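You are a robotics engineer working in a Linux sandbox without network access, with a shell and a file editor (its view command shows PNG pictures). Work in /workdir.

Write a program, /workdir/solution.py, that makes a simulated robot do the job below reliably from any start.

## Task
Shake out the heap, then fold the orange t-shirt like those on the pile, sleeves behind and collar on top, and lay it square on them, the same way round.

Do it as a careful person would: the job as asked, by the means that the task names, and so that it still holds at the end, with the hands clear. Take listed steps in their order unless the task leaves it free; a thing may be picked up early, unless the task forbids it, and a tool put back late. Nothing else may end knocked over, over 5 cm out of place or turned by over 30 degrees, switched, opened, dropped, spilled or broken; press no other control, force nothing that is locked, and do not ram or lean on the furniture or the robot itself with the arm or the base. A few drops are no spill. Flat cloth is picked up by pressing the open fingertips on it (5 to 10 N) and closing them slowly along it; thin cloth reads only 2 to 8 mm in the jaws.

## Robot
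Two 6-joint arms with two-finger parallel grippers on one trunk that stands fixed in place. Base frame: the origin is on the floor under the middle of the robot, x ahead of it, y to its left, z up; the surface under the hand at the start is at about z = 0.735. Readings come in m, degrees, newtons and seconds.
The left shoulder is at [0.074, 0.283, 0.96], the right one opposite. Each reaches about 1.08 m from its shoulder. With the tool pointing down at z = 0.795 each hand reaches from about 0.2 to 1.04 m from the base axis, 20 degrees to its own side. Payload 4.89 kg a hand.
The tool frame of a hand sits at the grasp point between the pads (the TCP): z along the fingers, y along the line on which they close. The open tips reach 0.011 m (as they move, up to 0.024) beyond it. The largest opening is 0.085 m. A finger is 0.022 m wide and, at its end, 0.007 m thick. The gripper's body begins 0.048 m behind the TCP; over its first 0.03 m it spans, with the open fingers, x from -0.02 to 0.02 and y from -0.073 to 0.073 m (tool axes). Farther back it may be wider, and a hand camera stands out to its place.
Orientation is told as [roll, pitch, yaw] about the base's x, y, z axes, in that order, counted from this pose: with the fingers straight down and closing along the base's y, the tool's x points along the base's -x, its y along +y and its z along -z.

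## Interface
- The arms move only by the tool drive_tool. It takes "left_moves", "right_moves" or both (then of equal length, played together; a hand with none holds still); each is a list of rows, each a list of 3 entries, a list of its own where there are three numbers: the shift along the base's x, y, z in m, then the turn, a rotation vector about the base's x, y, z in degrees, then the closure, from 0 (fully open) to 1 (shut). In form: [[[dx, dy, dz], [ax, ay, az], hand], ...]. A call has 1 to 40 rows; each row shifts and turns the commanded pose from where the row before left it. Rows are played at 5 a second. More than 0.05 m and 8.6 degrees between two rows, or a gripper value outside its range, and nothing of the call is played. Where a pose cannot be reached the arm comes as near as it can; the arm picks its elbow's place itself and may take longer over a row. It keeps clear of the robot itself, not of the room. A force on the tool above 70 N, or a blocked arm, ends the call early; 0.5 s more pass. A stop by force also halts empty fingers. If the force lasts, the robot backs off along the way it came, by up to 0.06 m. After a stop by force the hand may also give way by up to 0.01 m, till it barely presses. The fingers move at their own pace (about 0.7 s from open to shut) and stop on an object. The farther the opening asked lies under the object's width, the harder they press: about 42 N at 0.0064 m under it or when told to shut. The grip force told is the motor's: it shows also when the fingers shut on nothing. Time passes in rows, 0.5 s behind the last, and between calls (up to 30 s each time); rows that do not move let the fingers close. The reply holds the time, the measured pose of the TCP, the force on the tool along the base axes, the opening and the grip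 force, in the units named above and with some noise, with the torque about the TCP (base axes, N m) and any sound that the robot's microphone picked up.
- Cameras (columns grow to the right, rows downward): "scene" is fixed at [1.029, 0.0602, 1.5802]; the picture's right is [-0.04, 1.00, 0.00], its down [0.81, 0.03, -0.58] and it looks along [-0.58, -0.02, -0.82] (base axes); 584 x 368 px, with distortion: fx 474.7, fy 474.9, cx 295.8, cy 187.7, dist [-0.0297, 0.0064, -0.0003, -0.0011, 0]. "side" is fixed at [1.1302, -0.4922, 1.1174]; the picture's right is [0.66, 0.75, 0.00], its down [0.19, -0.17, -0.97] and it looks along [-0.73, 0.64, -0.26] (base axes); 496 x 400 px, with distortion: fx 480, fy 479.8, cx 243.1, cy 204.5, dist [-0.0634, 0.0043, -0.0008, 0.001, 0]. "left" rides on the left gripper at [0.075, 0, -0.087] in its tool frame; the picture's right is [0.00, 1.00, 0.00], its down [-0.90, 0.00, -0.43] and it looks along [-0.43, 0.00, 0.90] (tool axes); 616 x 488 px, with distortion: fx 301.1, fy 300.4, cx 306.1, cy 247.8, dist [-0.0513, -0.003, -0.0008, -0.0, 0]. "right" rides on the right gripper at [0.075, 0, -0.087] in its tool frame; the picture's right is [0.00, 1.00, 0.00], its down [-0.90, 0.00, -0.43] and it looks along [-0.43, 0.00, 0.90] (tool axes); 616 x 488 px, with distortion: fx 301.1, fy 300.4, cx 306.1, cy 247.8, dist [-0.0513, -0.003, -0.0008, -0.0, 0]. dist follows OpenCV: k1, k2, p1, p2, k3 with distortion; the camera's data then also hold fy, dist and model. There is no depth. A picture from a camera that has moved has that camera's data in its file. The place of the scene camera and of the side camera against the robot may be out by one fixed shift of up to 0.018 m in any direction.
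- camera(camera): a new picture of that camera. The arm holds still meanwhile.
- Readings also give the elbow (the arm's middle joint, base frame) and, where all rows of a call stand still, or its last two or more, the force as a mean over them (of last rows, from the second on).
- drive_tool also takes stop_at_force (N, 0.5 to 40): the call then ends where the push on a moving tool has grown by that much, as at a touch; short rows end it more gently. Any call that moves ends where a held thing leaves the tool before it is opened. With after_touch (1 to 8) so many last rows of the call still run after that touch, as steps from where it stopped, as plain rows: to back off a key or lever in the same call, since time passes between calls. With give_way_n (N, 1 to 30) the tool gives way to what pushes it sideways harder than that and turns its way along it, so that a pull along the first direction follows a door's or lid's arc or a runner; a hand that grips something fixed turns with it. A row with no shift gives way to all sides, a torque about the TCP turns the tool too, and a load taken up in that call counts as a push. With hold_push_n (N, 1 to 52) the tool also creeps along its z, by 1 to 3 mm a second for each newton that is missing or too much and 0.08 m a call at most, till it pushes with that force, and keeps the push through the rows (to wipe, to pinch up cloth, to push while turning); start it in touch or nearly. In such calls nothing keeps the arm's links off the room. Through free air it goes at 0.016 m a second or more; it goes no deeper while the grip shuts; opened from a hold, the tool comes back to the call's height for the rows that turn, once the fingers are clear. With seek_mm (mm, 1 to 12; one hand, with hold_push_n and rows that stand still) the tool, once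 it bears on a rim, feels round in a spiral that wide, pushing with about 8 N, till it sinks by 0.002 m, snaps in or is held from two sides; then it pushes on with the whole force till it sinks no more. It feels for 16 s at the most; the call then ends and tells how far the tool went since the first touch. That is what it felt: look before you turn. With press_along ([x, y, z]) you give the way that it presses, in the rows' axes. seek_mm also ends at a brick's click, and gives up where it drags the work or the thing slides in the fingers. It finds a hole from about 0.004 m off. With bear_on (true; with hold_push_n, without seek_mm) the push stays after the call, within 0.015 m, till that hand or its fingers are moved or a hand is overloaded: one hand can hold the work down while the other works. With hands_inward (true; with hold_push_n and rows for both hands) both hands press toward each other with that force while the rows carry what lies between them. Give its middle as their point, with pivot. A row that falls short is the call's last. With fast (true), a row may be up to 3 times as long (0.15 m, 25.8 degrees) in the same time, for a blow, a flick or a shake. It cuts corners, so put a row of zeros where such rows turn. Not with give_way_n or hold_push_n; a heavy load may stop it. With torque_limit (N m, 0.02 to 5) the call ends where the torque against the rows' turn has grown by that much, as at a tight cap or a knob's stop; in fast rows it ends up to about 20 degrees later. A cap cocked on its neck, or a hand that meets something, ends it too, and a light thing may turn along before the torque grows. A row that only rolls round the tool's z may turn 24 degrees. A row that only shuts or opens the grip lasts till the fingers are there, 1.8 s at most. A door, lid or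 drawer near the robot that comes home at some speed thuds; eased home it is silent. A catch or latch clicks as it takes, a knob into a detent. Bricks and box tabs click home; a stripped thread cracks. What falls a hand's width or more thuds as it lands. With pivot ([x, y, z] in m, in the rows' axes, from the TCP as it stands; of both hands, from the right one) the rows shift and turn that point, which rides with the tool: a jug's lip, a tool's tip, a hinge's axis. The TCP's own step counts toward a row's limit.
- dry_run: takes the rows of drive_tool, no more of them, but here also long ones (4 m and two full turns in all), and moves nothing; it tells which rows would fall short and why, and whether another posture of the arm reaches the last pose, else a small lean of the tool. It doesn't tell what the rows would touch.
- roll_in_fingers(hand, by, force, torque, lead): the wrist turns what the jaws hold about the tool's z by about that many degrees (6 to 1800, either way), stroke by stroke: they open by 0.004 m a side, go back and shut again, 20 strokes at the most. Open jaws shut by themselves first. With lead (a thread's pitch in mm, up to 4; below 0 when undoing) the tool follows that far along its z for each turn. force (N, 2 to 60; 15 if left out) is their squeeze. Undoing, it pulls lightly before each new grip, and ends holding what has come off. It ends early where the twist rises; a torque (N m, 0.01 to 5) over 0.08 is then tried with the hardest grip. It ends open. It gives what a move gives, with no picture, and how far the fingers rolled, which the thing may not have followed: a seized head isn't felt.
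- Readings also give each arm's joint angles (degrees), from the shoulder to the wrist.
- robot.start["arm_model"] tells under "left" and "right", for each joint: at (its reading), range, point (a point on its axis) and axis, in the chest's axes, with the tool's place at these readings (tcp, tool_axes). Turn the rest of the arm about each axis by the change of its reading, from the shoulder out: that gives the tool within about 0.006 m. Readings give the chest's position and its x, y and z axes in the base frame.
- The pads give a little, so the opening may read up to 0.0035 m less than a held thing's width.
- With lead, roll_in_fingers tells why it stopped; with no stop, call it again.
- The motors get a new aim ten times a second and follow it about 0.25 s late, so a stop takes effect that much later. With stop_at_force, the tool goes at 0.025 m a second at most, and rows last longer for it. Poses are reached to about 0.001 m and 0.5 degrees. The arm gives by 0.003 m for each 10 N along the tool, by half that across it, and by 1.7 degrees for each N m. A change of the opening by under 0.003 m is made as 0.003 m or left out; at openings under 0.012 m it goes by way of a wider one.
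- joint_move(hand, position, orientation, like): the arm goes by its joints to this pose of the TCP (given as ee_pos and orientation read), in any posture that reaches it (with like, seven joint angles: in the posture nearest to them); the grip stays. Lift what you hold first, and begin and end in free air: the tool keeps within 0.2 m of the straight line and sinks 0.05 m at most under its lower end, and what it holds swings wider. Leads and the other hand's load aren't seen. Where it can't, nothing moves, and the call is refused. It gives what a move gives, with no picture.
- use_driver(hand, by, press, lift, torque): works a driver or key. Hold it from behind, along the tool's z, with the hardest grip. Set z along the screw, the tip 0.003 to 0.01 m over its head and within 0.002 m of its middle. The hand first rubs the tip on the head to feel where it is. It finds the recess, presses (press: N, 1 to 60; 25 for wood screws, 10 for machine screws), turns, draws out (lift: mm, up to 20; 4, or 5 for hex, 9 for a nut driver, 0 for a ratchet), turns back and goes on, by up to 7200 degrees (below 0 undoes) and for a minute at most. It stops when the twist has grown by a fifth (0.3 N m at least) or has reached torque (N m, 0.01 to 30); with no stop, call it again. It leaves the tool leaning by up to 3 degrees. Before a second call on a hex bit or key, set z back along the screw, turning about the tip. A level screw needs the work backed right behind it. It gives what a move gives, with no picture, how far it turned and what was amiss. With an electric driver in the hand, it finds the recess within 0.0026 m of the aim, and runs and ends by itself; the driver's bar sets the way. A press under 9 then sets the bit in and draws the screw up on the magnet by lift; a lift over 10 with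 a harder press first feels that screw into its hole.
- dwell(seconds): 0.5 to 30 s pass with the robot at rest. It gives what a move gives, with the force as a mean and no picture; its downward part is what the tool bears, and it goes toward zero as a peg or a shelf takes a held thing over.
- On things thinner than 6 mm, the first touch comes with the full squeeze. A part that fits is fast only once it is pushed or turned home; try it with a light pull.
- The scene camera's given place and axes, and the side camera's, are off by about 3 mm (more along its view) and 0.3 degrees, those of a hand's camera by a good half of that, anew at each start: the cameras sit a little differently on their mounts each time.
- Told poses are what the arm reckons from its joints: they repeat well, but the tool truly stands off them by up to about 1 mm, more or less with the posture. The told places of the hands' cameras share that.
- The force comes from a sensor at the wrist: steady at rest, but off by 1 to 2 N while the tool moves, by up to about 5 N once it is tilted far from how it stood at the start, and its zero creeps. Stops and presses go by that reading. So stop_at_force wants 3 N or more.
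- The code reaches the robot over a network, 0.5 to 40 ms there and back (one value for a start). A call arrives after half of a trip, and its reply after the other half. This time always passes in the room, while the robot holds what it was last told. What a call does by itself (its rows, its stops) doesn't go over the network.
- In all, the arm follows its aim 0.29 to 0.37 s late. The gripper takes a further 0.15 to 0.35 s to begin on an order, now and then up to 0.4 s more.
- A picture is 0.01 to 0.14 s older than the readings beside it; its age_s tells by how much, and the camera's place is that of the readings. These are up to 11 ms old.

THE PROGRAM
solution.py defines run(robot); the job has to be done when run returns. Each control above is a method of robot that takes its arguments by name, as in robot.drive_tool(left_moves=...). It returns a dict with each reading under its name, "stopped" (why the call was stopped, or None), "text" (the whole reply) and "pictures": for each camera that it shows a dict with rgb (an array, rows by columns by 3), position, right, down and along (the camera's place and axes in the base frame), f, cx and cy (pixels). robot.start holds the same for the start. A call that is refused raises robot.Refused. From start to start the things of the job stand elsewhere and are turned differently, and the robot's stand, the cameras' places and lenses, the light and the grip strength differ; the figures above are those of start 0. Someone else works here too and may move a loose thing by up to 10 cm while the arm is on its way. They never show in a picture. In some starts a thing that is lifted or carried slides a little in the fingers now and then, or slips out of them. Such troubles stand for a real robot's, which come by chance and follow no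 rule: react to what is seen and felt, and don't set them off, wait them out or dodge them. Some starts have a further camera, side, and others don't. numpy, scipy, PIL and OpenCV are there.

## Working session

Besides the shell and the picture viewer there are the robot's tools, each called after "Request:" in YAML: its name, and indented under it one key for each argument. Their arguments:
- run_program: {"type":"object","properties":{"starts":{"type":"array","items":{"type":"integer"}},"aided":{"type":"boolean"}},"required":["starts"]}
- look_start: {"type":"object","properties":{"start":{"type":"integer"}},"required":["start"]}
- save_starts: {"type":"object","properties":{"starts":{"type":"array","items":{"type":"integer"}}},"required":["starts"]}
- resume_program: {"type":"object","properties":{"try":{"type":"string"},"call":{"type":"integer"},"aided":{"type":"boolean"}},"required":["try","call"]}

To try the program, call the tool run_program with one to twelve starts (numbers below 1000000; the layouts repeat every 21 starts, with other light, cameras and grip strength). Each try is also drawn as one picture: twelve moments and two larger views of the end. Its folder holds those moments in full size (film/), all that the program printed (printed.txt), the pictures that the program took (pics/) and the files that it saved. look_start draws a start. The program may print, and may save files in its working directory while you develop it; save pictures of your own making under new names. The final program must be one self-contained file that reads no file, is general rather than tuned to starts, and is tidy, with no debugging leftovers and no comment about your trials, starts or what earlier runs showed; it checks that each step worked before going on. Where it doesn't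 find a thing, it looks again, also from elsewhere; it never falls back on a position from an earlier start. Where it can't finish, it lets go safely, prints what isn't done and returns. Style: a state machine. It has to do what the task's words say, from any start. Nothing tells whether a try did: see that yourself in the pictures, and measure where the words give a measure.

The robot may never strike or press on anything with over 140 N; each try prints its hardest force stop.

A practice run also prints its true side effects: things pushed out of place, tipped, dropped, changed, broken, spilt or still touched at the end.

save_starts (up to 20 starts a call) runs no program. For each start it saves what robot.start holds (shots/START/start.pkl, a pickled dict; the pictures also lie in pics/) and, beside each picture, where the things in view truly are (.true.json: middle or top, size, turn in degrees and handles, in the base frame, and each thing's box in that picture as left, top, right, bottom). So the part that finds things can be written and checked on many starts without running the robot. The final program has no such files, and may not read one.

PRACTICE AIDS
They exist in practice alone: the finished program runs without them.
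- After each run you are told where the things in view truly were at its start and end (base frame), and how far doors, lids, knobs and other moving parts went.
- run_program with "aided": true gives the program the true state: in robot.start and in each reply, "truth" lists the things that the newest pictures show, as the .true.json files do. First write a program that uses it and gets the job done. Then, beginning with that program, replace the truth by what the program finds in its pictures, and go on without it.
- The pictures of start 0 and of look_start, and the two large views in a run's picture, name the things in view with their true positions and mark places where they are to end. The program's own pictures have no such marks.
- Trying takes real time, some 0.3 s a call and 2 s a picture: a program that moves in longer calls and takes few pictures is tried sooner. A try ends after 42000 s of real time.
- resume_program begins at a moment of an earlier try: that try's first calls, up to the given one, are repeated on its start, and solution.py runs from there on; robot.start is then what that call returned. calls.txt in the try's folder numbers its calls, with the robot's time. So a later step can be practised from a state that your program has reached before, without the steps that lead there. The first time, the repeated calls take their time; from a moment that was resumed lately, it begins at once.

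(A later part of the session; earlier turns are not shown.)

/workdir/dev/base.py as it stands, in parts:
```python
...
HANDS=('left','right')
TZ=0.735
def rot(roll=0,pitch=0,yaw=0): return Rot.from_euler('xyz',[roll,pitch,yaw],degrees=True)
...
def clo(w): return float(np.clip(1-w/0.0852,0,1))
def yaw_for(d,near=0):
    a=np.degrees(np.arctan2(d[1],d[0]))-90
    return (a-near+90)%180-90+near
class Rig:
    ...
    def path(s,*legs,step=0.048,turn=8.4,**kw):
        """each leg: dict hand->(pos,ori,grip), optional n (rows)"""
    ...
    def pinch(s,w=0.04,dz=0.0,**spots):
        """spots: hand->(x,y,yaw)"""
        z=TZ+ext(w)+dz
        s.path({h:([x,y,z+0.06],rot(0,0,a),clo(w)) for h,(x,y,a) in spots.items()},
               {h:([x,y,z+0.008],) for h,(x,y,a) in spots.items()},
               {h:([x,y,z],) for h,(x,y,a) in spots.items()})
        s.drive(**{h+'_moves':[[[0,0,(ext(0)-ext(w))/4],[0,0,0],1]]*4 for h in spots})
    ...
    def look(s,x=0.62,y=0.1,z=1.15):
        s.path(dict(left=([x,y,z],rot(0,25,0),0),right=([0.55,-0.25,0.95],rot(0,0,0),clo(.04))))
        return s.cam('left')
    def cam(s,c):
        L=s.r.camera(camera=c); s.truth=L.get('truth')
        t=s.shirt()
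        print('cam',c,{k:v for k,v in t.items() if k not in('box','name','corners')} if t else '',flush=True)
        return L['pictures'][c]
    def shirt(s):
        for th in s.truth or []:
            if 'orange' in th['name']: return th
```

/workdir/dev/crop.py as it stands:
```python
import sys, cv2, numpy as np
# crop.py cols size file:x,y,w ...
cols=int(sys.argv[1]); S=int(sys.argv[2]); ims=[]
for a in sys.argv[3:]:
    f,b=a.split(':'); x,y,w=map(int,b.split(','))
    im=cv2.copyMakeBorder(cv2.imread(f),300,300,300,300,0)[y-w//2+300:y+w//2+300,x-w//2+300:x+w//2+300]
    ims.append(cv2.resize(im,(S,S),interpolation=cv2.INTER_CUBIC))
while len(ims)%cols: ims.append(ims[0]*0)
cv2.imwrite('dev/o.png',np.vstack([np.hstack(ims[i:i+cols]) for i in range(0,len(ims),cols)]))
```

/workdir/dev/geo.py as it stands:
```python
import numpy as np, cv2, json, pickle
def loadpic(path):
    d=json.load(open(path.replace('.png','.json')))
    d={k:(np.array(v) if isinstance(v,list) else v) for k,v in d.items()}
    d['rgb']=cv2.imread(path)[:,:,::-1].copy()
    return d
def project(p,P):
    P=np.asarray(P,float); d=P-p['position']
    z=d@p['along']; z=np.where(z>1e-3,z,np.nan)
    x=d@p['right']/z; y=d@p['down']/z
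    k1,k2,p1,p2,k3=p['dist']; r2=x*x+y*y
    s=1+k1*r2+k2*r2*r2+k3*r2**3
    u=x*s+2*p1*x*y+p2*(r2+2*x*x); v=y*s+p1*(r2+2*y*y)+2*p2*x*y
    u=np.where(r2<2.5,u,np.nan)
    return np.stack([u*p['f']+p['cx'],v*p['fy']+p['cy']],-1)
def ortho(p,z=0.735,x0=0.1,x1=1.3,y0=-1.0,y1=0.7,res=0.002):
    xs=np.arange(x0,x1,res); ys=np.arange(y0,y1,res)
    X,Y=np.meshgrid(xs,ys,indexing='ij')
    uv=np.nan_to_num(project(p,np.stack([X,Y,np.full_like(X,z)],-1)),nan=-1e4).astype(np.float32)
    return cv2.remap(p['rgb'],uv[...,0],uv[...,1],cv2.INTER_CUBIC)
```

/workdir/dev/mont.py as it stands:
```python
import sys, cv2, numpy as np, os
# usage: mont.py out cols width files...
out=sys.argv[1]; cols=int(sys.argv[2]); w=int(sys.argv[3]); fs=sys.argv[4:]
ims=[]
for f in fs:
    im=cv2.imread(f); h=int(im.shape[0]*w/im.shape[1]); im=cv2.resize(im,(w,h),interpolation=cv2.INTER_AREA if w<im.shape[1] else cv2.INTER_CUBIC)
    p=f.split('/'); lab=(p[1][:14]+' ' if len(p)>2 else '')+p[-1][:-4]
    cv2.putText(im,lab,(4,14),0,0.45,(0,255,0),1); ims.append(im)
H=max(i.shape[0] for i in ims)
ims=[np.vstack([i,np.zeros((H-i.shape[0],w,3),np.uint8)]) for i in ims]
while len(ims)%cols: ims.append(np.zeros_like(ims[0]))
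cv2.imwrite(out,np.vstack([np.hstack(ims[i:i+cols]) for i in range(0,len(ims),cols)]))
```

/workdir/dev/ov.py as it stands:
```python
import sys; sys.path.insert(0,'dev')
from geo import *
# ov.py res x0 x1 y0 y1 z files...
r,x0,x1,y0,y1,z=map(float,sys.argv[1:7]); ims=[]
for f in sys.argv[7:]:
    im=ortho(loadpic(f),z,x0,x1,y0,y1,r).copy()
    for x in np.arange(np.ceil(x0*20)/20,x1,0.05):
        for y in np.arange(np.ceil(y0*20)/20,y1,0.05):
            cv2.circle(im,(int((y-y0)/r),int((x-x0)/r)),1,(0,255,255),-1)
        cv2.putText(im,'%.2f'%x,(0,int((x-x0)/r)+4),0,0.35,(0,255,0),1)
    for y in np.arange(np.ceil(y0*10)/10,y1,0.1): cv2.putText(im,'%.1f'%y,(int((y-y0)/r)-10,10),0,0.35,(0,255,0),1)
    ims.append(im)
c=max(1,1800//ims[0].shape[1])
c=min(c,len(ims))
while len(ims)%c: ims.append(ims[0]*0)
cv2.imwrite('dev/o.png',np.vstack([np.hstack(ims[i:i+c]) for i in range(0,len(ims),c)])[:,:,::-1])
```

View /workdir/runs/006_start6/film.png

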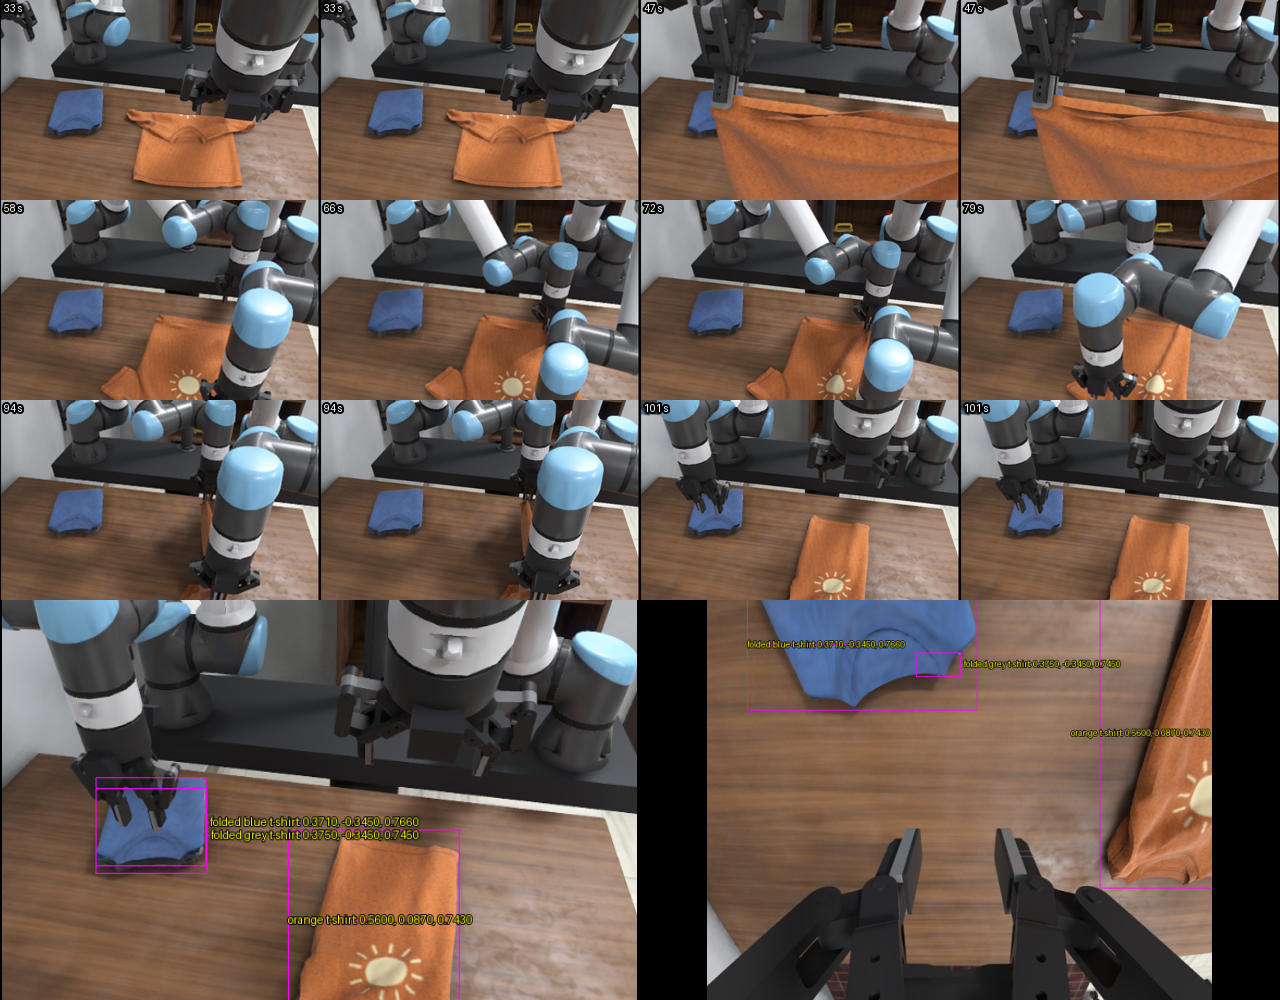

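View /workdir/start0/pics/000_scene.png

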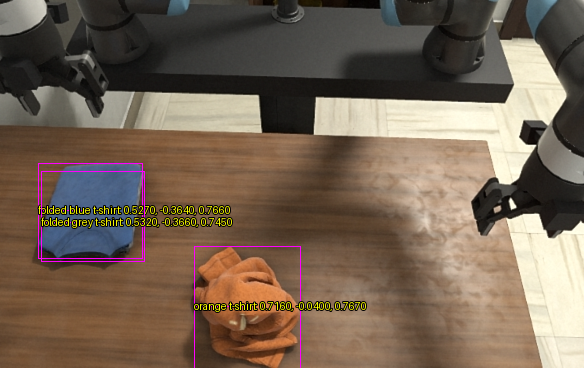

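```bash
cd /workdir; cat runs/006_start6/calls.txt | cut -c1-160; ls runs/006_start6/pics runs/007_start6/pics | grep png; cat runs/006_start6/printed.txt | cut -c1-260
```

```text
1 2.4 s drive_tool
2 4.1 s drive_tool
3 12.0 s drive_tool
4 15.4 s drive_tool
5 15.4 s camera
6 17.8 s drive_tool
7 17.9 s camera
8 17.9 s camera
9 21.0 s drive_tool
10 21.1 s camera
11 21.1 s camera
12 27.2 s drive_tool
13 29.0 s drive_tool
14 32.6 s drive_tool
15 32.7 s camera
16 32.7 s camera
17 36.9 s drive_tool
18 38.6 s drive_tool
19 40.9 s drive_tool
20 46.6 s drive_tool
21 46.6 s camera
22 50.4 s drive_tool
23 52.1 s drive_tool
24 55.3 s drive_tool
25 55.4 s camera
26 58.3 s drive_tool
27 60.0 s drive_tool
28 66.4 s drive_tool
29 68.9 s drive_tool
30 68.9 s camera
31 69.0 s camera
32 71.7 s drive_tool
33 71.8 s camera
34 73.5 s drive_tool
35 76.5 s drive_tool
36 76.6 s camera
37 78.9 s drive_tool
38 80.7 s drive_tool
39 87.0 s drive_tool
40 88.1 s drive_tool
41 89.2 s drive_tool
42 90.4 s drive_tool
43 91.5 s drive_tool
44 94.0 s drive_tool
45 94.1 s camera
46 94.1 s camera
47 96.9 s drive_tool
48 96.9 s camera
49 98.6 s drive_tool
50 101.0 s drive_tool
51 101.0 s camera
52 101.1 s camera
53 101.1 s camera
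022_scene.png
029_scene.png
034_left.png
041_scene.png
042_side.png
044_scene.png
047_left.png
059_scene.png
060_side.png
062_scene.png
065_left.png
066_side.png
067_scene.png
070_scene.png
076_scene.png
077_side.png
082_left.png
083_side.png
088_right.png
090_side.png
091_scene.png
093_side.png
095_side.png
099_right.png
100_side.png
101_scene.png
t=36.9 r6 l[0.5651, 0.2241, 0.8999][0.2, 0.0, -83.6] F[0.3, 0.1, 0.2] o0.04 g0.0 r[0.5979, -0.0677, 0.9006][0.2, -0.1, 96.2] F[-0.5, 0.0, 0.5] o0.0405 g0.1
t=38.6 r10 l[0.5654, 0.2239, 0.7596][0.1, 0.0, -83.6] F[-0.3, 0.2, 5.3] o0.0405 g1.1 r[0.5978, -0.0675, 0.7597][0.1, 0.0, 96.3] F[-0.2, 0.2, 3.2] o0.0405 g0.0
t=40.9 r41 l[0.5655, 0.2235, 0.7612][0.1, -0.1, -83.6] F[-1.6, 0.0, 5.8] o0.0032 g42.9 r[0.5979, -0.0676, 0.7613][0.0, -0.1, 96.3] F[-1.1, 1.4, 5.2] o0.0027 g42.7
t=46.6 r81 l[0.8001, 0.2465, 1.2293][40.0, -0.2, -89.7] F[-2.2, -1.0, -2.5] o0.0027 g42.4 r[0.8006, -0.0457, 1.23][-40.0, 0.2, 89.9] F[-2.1, -0.1, 2.0] o0.0027 g42.4
cam scene {'centre': [0.823, 0.094, 1.006], 'top_z': 1.224, 'own_corners': [[0.813, 0.255, 1.215], [0.814, -0.057, 1.214], [0.848, -0.109, 0.883], [0.851, 0.283, 0.901]], 'lies_open': 0.15, 'neck': [0.831, 0.093, 0.813]}
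t=50.4 r58 l[0.3606, 0.2462, 0.7684][0.3, 0.0, -89.7] F[0.2, 0.0, 0.4] o0.0027 g42.5 r[0.3608, -0.0465, 0.7683][-0.2, 0.2, 90.0] F[0.3, 0.3, 0.7] o0.0027 g42.8
t=52.1 r20 l[0.3604, 0.2461, 0.8381][0.1, -0.1, -89.7] F[-0.6, 0.0, -0.7] o0.0397 g0.1 r[0.3607, -0.0459, 0.838][0.0, 0.0, 90.0] F[0.1, 0.2, -0.1] o0.0397 g0.1
t=55.3 r6 l[0.6406, 0.0993, 1.1497][0.3, 25.2, 0.5] F[-0.1, 0.6, 1.2] o0.0853 g0.0 r[0.5507, -0.2501, 0.9498][0.0, -0.1, 0.0] F[-0.6, 0.7, 0.1] o0.0397 g0.0
cam left {'centre': [0.553, 0.088, 0.739], 'top_z': 0.757, 'own_corners': [[0.344, 0.253, 0.753], [0.332, -0.049, 0.753], [0.657, -0.154, 0.742], [0.658, 0.314, 0.744]], 'lies_open': 0.97, 'neck': [0.747, 0.081, 0.737]}
t=58.3 r4 l[0.7287, 0.1711, 0.88][-0.2, 0.1, -2.6] F[0.5, 0.3, 0.3] o0.0405 g0.1 r[0.3554, 0.1912, 0.879][0.0, 0.2, -3.1] F[0.1, 0.0, 0.3] o0.0397 g0.1
t=60.0 r9 l[0.7296, 0.1714, 0.7599][-0.2, -0.1, -2.6] F[0.0, 0.2, 3.2] o0.0405 g0.4 r[0.3555, 0.1915, 0.7597][0.3, 0.1, -3.1] F[0.7, -1.3, 6.7] o0.04 g0.5
t=66.4 r96 l[0.7301, 0.1709, 0.7615][0.0, 0.1, -2.5] F[-0.9, 0.3, 5.1] o0.0035 g42.7 r[0.3562, 0.1919, 0.7614][0.2, -0.2, -3.1] F[1.0, 1.2, 7.0] o0.0041 g16.2
t=68.9 r34 l[0.7219, 0.0213, 0.9452][0.0, 0.2, -2.5] F[-0.8, 0.2, -0.3] o0.0035 g42.7 r[0.3502, 0.0912, 0.8793][-0.1, -0.1, -3.1] F[0.2, 0.1, 0.1] o0.0041 g15.4
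cam scene {'centre': [0.559, 0.022, 0.806], 'top_z': 0.933, 'own_corners': [[0.342, 0.108, 0.804], [0.346, -0.019, 0.753], [0.651, -0.147, 0.743], [0.676, 0.055, 0.791]], 'lies_open': 0.41, 'neck': [0.749, 0.016, 0.845]}
cam side {'centre': [0.559, 0.022, 0.806], 'top_z': 0.933, 'own_corners': [[0.343, 0.108, 0.804], [0.346, -0.019, 0.753], [0.651, -0.147, 0.743], [0.677, 0.054, 0.79]], 'lies_open': 0.41, 'neck': [0.749, 0.016, 0.845]}
t=71.7 r40 l[0.7293, 0.1761, 0.7719][0.0, 0.1, -2.5] F[0.1, -0.6, 0.2] o0.0035 g43.0 r[0.3554, 0.1963, 0.7678][-0.2, -0.1, -3.1] F[0.1, -0.5, 1.1] o0.0041 g15.7
cam scene {'centre': [0.556, 0.08, 0.741], 'top_z': 0.762, 'own_corners': [[0.343, 0.184, 0.736], [0.337, -0.026, 0.753], [0.653, -0.138, 0.746], [0.66, 0.093, 0.742]], 'lies_open': 0.73, 'neck': [0.751, 0.101, 0.737]}
t=73.5 r18 l[0.7292, 0.176, 0.8423][0.0, 0.1, -2.5] F[0.0, 0.0, -0.3] o0.0297 g0.0 r[0.3555, 0.1961, 0.8369][-0.1, -0.1, -3.1] F[-0.3, 0.1, 0.2] o0.03 g0.0
t=76.5 r3 l[0.6391, 0.0995, 1.1501][-0.1, 24.9, 0.0] F[0.6, 1.0, 0.9] o0.0853 g0.1 r[0.5491, -0.2507, 0.9491][0.0, 0.1, -0.1] F[0.2, 0.7, 0.1] o0.04 g0.1
cam left {'centre': [0.556, 0.079, 0.741], 'top_z': 0.759, 'own_corners': [[0.343, 0.172, 0.738], [0.337, -0.026, 0.753], [0.653, -0.139, 0.746], [0.66, 0.093, 0.742]], 'lies_open': 0.74, 'neck': [0.751, 0.1, 0.737]}
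t=78.9 r3 l[0.7202, -0.0083, 0.8798][0.2, 0.4, -2.5] F[-0.1, 0.2, 0.0] o0.0397 g0.0 r[0.3444, 0.0112, 0.8798][0.0, -0.1, -2.7] F[0.4, 0.2, 0.5] o0.04 g0.1
t=80.7 r9 l[0.7204, -0.0088, 0.7595][0.2, 0.2, -2.4] F[-0.8, -0.2, 4.1] o0.04 g0.0 r[0.345, 0.0118, 0.7598][0.2, -0.1, -2.7] F[1.1, -0.1, 5.0] o0.04 g0.8
t=87.0 r102 l[0.7204, -0.0081, 0.7615][0.1, -0.1, -2.6] F[1.4, 0.4, 4.4] o0.0041 g9.5 r[0.3452, 0.0118, 0.7614][0.3, -0.4, -2.8] F[0.9, 1.8, 6.8] o0.0035 g12.7
t=88.1 r20 l[0.7204, -0.0081, 0.7615][0.1, -0.1, -2.6] F[1.3, 0.5, 4.2] o0.0041 g10.2 r[0.3452, 0.0118, 0.7614][0.3, -0.4, -2.8] F[1.0, 1.8, 6.9] o0.0035 g13.2
t=89.2 r19 l[0.7204, -0.0081, 0.7615][0.1, -0.1, -2.6] F[1.2, 0.5, 4.6] o0.0041 g10.5 r[0.3452, 0.0118, 0.7614][0.3, -0.4, -2.8] F[1.0, 2.0, 6.7] o0.0035 g13.1
t=90.4 r20 l[0.7204, -0.0081, 0.7615][0.1, -0.1, -2.6] F[1.2, 0.4, 4.5] o0.0041 g9.9 r[0.3452, 0.0118, 0.7614][0.3, -0.4, -2.8] F[0.9, 2.0, 6.9] o0.0035 g13.1
t=91.5 r17 l[0.7204, -0.0081, 0.7615][0.1, -0.1, -2.6] F[1.1, 0.6, 4.3] o0.0041 g10.4 r[0.3452, 0.0118, 0.7614][0.3, -0.4, -2.8] F[0.9, 1.8, 6.8] o0.0035 g13.4
t=94.0 r38 l[0.7276, 0.1415, 0.9443][0.1, 0.1, -2.7] F[-0.1, -0.6, -0.9] o0.0041 g9.3 r[0.3498, 0.1113, 0.8793][0.0, 0.1, -2.8] F[0.4, 0.4, 0.3] o0.0035 g12.7
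cam scene {'centre': [0.565, 0.141, 0.802], 'top_z': 0.934, 'own_corners': [[0.348, 0.167, 0.738], [0.352, 0.095, 0.845], [0.687, 0.088, 0.806], [0.659, 0.09, 0.742]], 'lies_open': 0.3, 'neck': [0.751, 0.142, 0.822]}
cam side {'centre': [0.565, 0.141, 0.802], 'top_z': 0.934, 'own_corners': [[0.348, 0.167, 0.738], [0.352, 0.095, 0.845], [0.686, 0.085, 0.808], [0.659, 0.09, 0.742]], 'lies_open': 0.3, 'neck': [0.752, 0.143, 0.823]}
t=96.9 r41 l[0.7199, -0.0138, 0.7718][0.1, 0.1, -2.7] F[0.3, 0.6, 0.2] o0.0041 g10.0 r[0.3452, 0.0059, 0.7679][0.1, 0.1, -2.9] F[0.1, 0.9, 0.8] o0.0035 g12.7
cam scene {'centre': [0.56, 0.086, 0.743], 'top_z': 0.766, 'own_corners': [[0.345, 0.169, 0.737], [0.348, -0.001, 0.736], [0.693, 0.065, 0.745], [0.659, 0.089, 0.741]], 'lies_open': 0.58, 'neck': [0.75, 0.081, 0.737]}
t=98.6 r18 l[0.7195, -0.0137, 0.8413][0.1, 0.1, -2.7] F[-0.3, 0.0, -0.3] o0.03 g0.0 r[0.3453, 0.0058, 0.8374][0.1, 0.1, -2.9] F[-0.4, 0.1, 0.0] o0.0297 g0.0
t=101.0 r3 l[0.6399, 0.0992, 1.149][-0.2, 24.7, 0.1] F[0.7, 0.8, 1.0] o0.0853 g0.2 r[0.549, -0.2509, 0.9491][0.1, 0.2, 0.1] F[-0.2, 0.6, 0.1] o0.0397 g0.1
cam left {'centre': [0.56, 0.087, 0.743], 'top_z': 0.77, 'own_corners': [[0.345, 0.169, 0.737], [0.349, 0.001, 0.737], [0.693, 0.065, 0.745], [0.659, 0.089, 0.741]], 'lies_open': 0.58, 'neck': [0.75, 0.082, 0.737]}
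cam side {'centre': [0.56, 0.087, 0.743], 'top_z': 0.77, 'own_corners': [[0.345, 0.169, 0.737], [0.349, 0.001, 0.737], [0.693, 0.065, 0.745], [0.659, 0.089, 0.741]], 'lies_open': 0.58, 'neck': [0.75, 0.082, 0.737]}
cam scene {'centre': [0.56, 0.087, 0.743], 'top_z': 0.77, 'own_corners': [[0.345, 0.169, 0.737], [0.349, 0.001, 0.737], [0.693, 0.065, 0.745], [0.659, 0.089, 0.741]], 'lies_open': 0.58, 'neck': [0.75, 0.082, 0.737]}
```

```bash
cd /workdir; python3 dev/ov.py 0.001 0.28 0.82 -0.2 0.36 0.74 runs/006_start6/pics/034_left.png runs/006_start6/pics/047_left.png runs/006_start6/pics/065_left.png; cp dev/o.png dev/o1.png; python3 dev/mont.py dev/o2.png 3 560 runs/006_start6/pics/042_side.png runs/006_start6/pics/060_side.png runs/006_start6/pics/066_side.png runs/007_start6/pics/077_side.png runs/007_start6/pics/082_left.png runs/007_start6/pics/083_side.png
```

```text
(no output)
```

View /workdir/dev/o1.png

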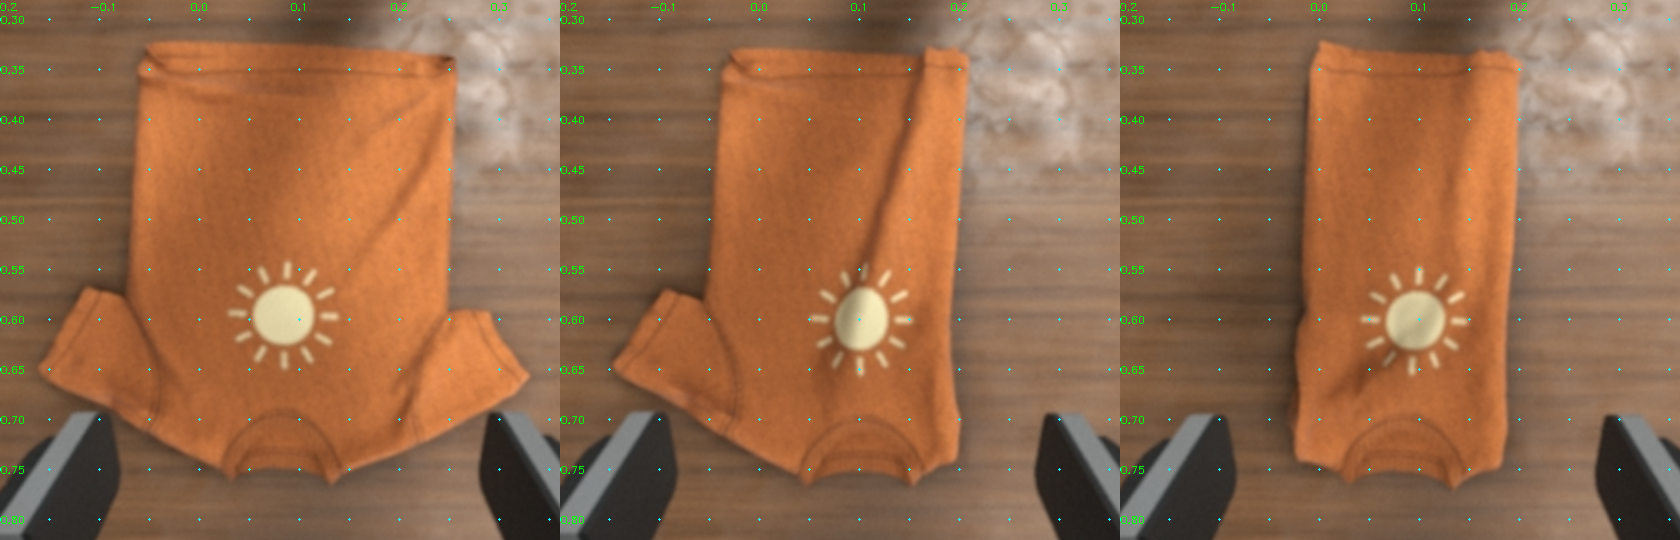

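View /workdir/dev/o2.png

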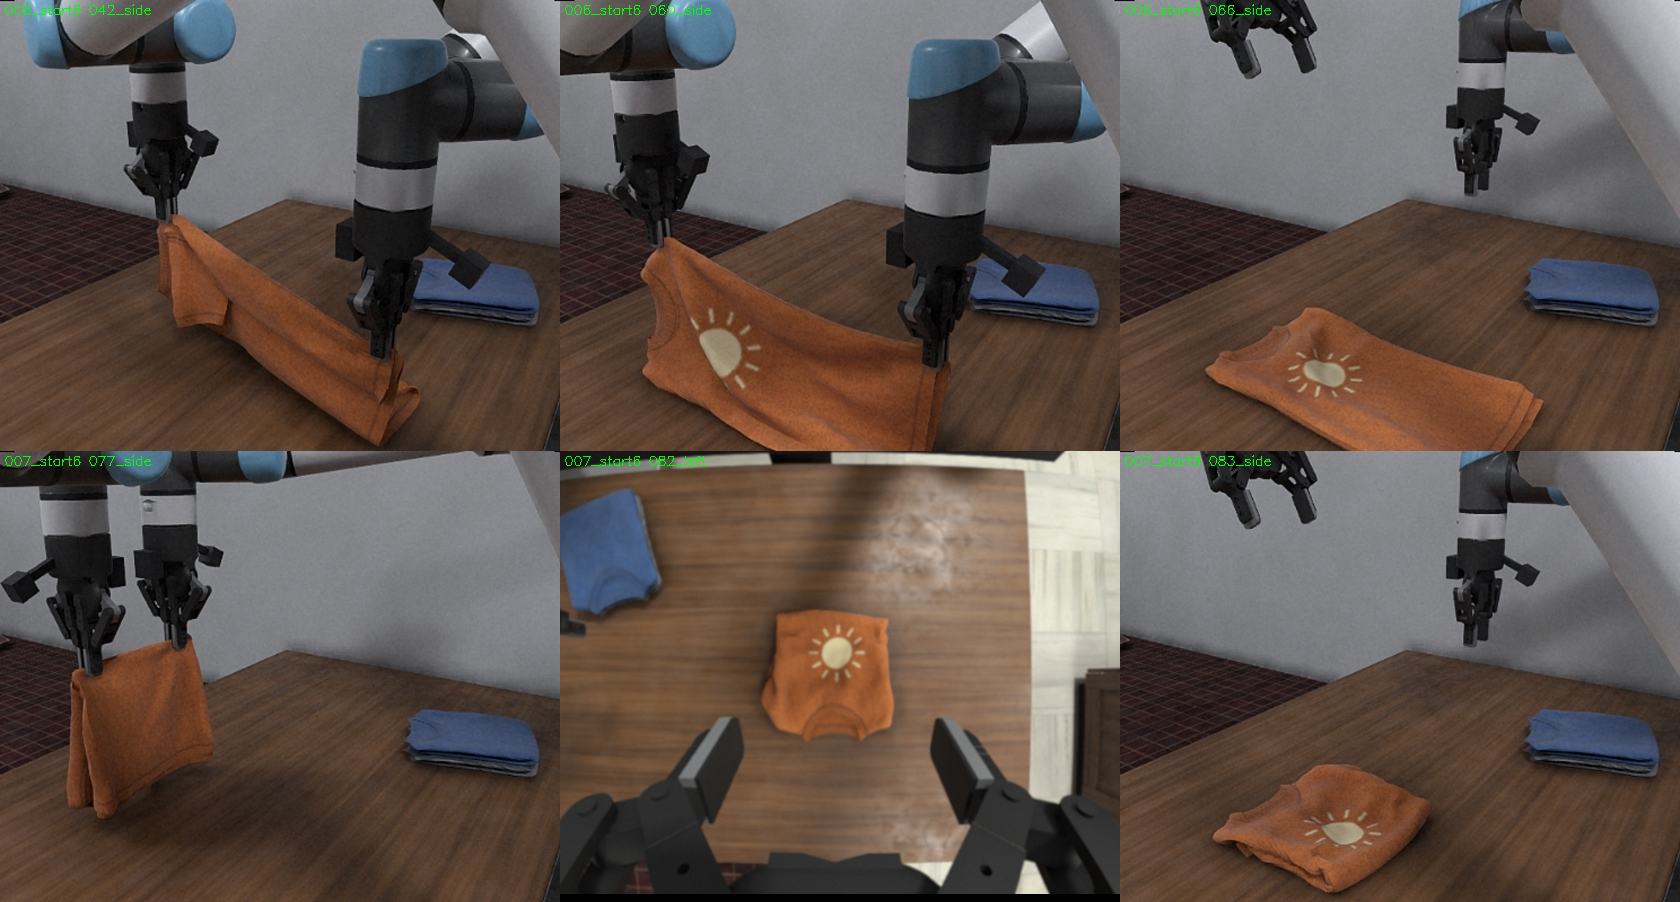

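```bash
cd /workdir; python3 dev/crop.py 3 560 runs/006_start6/pics/042_side.png:340,350,140 runs/006_start6/pics/034_left.png:235,95,110 runs/006_start6/pics/034_left.png:400,100,110 runs/006_start6/pics/044_scene.png:310,230,120 runs/006_start6/pics/041_scene.png:320,230,120 runs/006_start6/pics/066_side.png:340,350,120
```

```text
(no output)
```

View /workdir/dev/o.png

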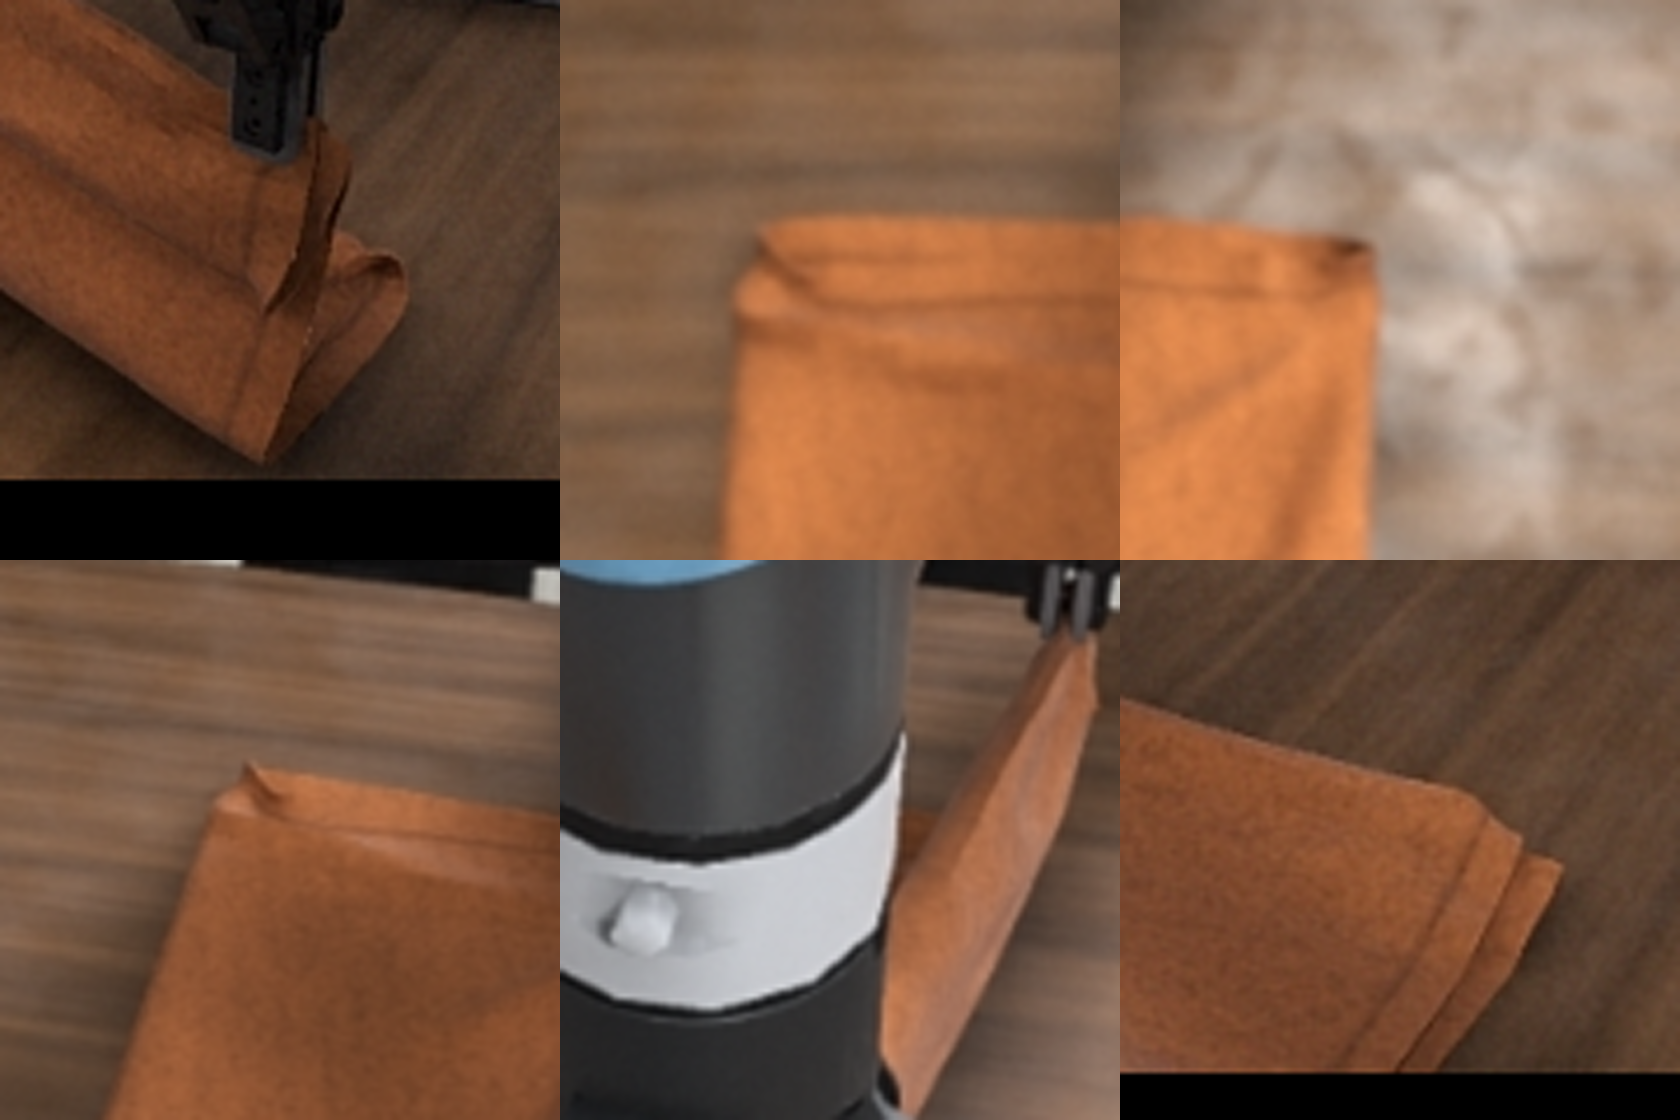

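```bash
cd /workdir; cat > dev/e7.py <<'EOF'
def tilt(axis,deg): return Rot.from_rotvec(np.array([axis[0],axis[1],0])*deg,degrees=True)
def dry(g,**goals):
    kw={}
    for h,(p,o) in goals.items():
        mid=np.array([p[0],p[1],max(p[2],0.95)])
        kw[h+'_moves']=[[list(map(float,mid-g.p[h])),list(map(float,(o*g.o[h].inv()).as_rotvec(degrees=True))),0.9],[list(map(float,np.array(p)-mid)),[0,0,0],0.9]]
    return g.r.dry_run(**kw)
def run(robot):
    g=Rig(robot); t=g.shirt()
    L=np.array(t['own_corners'][0][:2]); R=np.array(t['own_corners'][1][:2])
    v=(L-R)/np.linalg.norm(L-R); u=np.array([v[1],-v[0]]); W=np.linalg.norm(L-R)
    pl=L-0.006*u-0.010*v; pr=R-0.008*u+0.008*v; a=yaw_for(v)
    g.path(dict(left=([*pl,0.9],rot(0,0,a-90),clo(.03)),right=([*pr,0.9],rot(0,0,a+45),clo(.03))))
    g.pinch(left=(*pl,a-90),right=(*pr,a+45),w=0.03)
    Y=0.1; w=W-0.018
    def both(x,z,p=0): return dict(left=([x,Y+w/2,z],rot(0,p,0)*rot(0,0,-90)),right=([x,Y-w/2,z],rot(0,p,0)*rot(0,0,135-10)))
    def both(x,z,p=0): return dict(left=([x,Y+w/2,z],rot(0,p,0)*rot(0,0,-90)),right=([x,Y-w/2,z],rot(0,p,0)*rot(0,0,60)))
    g.path(both(0.45,1.0),both(0.55,1.24,-20),both(0.80,1.23,-40),dict(n=2))
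    g.cam('scene'); g.cam('side')
    g.path(both(0.80,1.19,-40),both(0.74,1.13,-40),both(0.40,0.81,-35),both(0.355,0.785,-35))
    g.cam('side')
    g.path({h:(None,None,clo(.025)) for h in HANDS},dict(n=1),{h:(g.p[h]+[-0.03,0,0.04],) for h in HANDS})
    g.look(0.64); g.cam('side'); t=g.shirt(); C=np.array(t['own_corners']); N=np.array(t['neck'][:2])
    M=(C[0,:2]+C[1,:2])/2; u=(N-M)/np.linalg.norm(N-M); v=np.array([-u[1],u[0]]); a=yaw_for(v)
    for side,(os_,oh,over,cs,ch) in ((1,(0.078,0.072,0.035,0.17,0.12)),(-1,(0.090,0.084,0.008,0.135,0.11))):
        ps=N-0.020*u+side*os_*v; ph=M+0.013*u+side*oh*v
        g.path(dict(left=([*ps,0.88],rot(0,0,a),clo(.035)),right=([*ph,0.88],rot(0,0,a),clo(.035))))
        g.pinch(left=(*ps,a),right=(*ph,a),w=0.035)
        g.cam('side')
        def at(d1,h1,d2,h2,r):
            o=tilt(u,-side*r)*rot(0,0,a); back=0.024*o.apply([0,0,1])
            return dict(left=(np.array([*(ps-side*d1*v),TZ+h1])+back,o),right=(np.array([*(ph-side*d2*v),TZ+h2])+back,o))
        g.path(at(0.3*cs,0.5*cs,0.3*ch,0.5*ch,10),at(cs*.95,cs,ch*.95,ch,25),dict(n=1),step=0.04)
        g.cam('scene'); g.cam('side')
        g.path(at(0.07,0.09,0.06,0.08,30),step=0.03)
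        g.cam('side')
        g.path(at(0.01,0.03,0.01,0.03,35),at(-over,0.016,-over,0.014,35),step=0.03)
        g.cam('scene'); g.cam('side')
        g.path({h:(None,None,clo(.022)) for h in HANDS},dict(n=1),{h:(g.p[h]+[*(side*0.03*v),0.05],) for h in HANDS})
        g.look(0.64); g.cam('side'); t=g.shirt(); C=np.array(t['own_corners']); N=np.array(t['neck'][:2])
        if side==1: M=C[1,:2]+0.158*v; u=(N-M)/np.linalg.norm(N-M); v=np.array([-u[1],u[0]]); a=yaw_for(v)
    for r in (0.18,0.21,0.24,0.27,0.30,0.33,0.36):
        for pit in (-30,0,20):
            d=dry(g,right=([0.06+r,-0.42,0.81],rot(0,pit,0)*rot(0,0,90)))
            print(r,pit,d['text'][:330].replace('\n',' | '))
EOF
cat dev/base.py dev/e7.py > solution.py
```

```text
(no output)
```

Request:
resume_program:
  try: "006_start6"
  call: 16
  aided: true

```text
start 6: the program ran to its end; ended at 96 s after 65 calls; force stops 0; side effects: none; picture: runs/008_start6/film.png
truly, at the start (base frame, m): orange t-shirt middle [0.52, 0.031, 0.767], its own corners (two of the hem, then the upper outer ends) [[0.523, 0.11, 0.736], [0.524, 0.037, 0.736], [0.417, -0.008, 0.736], [0.602, 0.078, 0.736]], the middle of its top edge [0.489, -0.05, 0.74], 21% lying open; folded blue t-shirt middle [0.371, -0.345, 0.766], turned -74.0 degrees; folded grey t-shirt middle [0.375, -0.345, 0.745], turned -75.0 degrees
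truly, at the end (base frame, m): orange t-shirt middle [0.592, 0.116, 0.745], its own corners (two of the hem, then the upper outer ends) [[0.438, 0.177, 0.737], [0.413, 0.075, 0.738], [0.715, 0.063, 0.736], [0.668, 0.102, 0.752]], the middle of its top edge [0.776, 0.094, 0.737], 43% lying open; folded blue t-shirt middle [0.371, -0.345, 0.766], turned -74.0 degrees; folded grey t-shirt middle [0.375, -0.345, 0.745], turned -75.0 degrees
(row 1: the arm would meet the robot's body; short by 0.086 m and 23.0 degrees; no clear posture reaches the last pose from here)
0.18 0 right hand would fall short: row 1, 2 (row 1: the arm would meet the robot's body; short by 0.031 m and 8.0 degrees; no clear posture reaches the last pose from here; it does with the tool turned by [-15.0, 0.0, 0.0] degrees about the base axes)
0.18 20 every row is in reach
0.21 -30 right hand would fall short: row 1, 2 (row 1: the arm would meet the robot's body; short by 0.068 m and 19.0 degrees; no clear posture reaches the last pose from here; it does with the tool turned by [-18.0, 21.0, -11.0] degrees about the base axes)
0.21 0 right hand would fall short: row 2 (row 2: the arm would meet the robot's body; short by 0.058 m and 0.0 degrees; another posture of the arm reaches the last pose)
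0.21 20 every row is in reach
0.24 -30 right hand would fall short: row 1, 2 (row 1: the arm would meet the robot's body; short by 0.052 m and 16.0 degrees; no clear posture reaches the last pose from here; it does with the tool turned by [0.0, 15.0, 0.0] degrees about the base axes)
0.24 0 right hand would fall short: row 2 (row 2: the arm would meet the robot's body; short by 0.032 m and 0.0 degrees; no clear posture reaches the last pose from here; it does with the tool turned by [0.0, -15.0, 0.0] degrees about the base axes)
0.24 20 every row is in reach
0.27 -30 right hand would fall short: row 1, 2 (row 1: the arm would meet the robot's body; short by 0.035 m and 12.0 degrees; no clear posture reaches the last pose from here; it does with the tool turned by [-9.0, 11.0, -5.0] degrees about the base axes)
0.27 0 every row is in reach
0.27 20 every row is in reach
0.3 -30 right hand would fall short: row 1, 2 (row 1: the arm would meet the robot's body; short by 0.014 m and 5.0 degrees; no clear posture reaches the last pose from here; it does with the tool turned by [-13.0, 0.0, -7.0] degrees about the base axes)
0.3 0 every row is in reach
0.3 20 every row is in reach
0.33 -30 right hand would fall short: row 2 (row 2: the arm would meet the robot's body; short by 0.127 m and 0.0 degrees; another posture of the arm reaches the last pose)
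0.33 0 every row is in reach
0.33 20 every row is in reach
0.36 -30 right hand would fall short: row 2 (row 2: the arm would meet the robot's body; short by 0.098 m and 0.0 degrees; another posture of the arm reaches the last pose)
0.36 0 every row is in reach
0.36 20 every row is in reach
```

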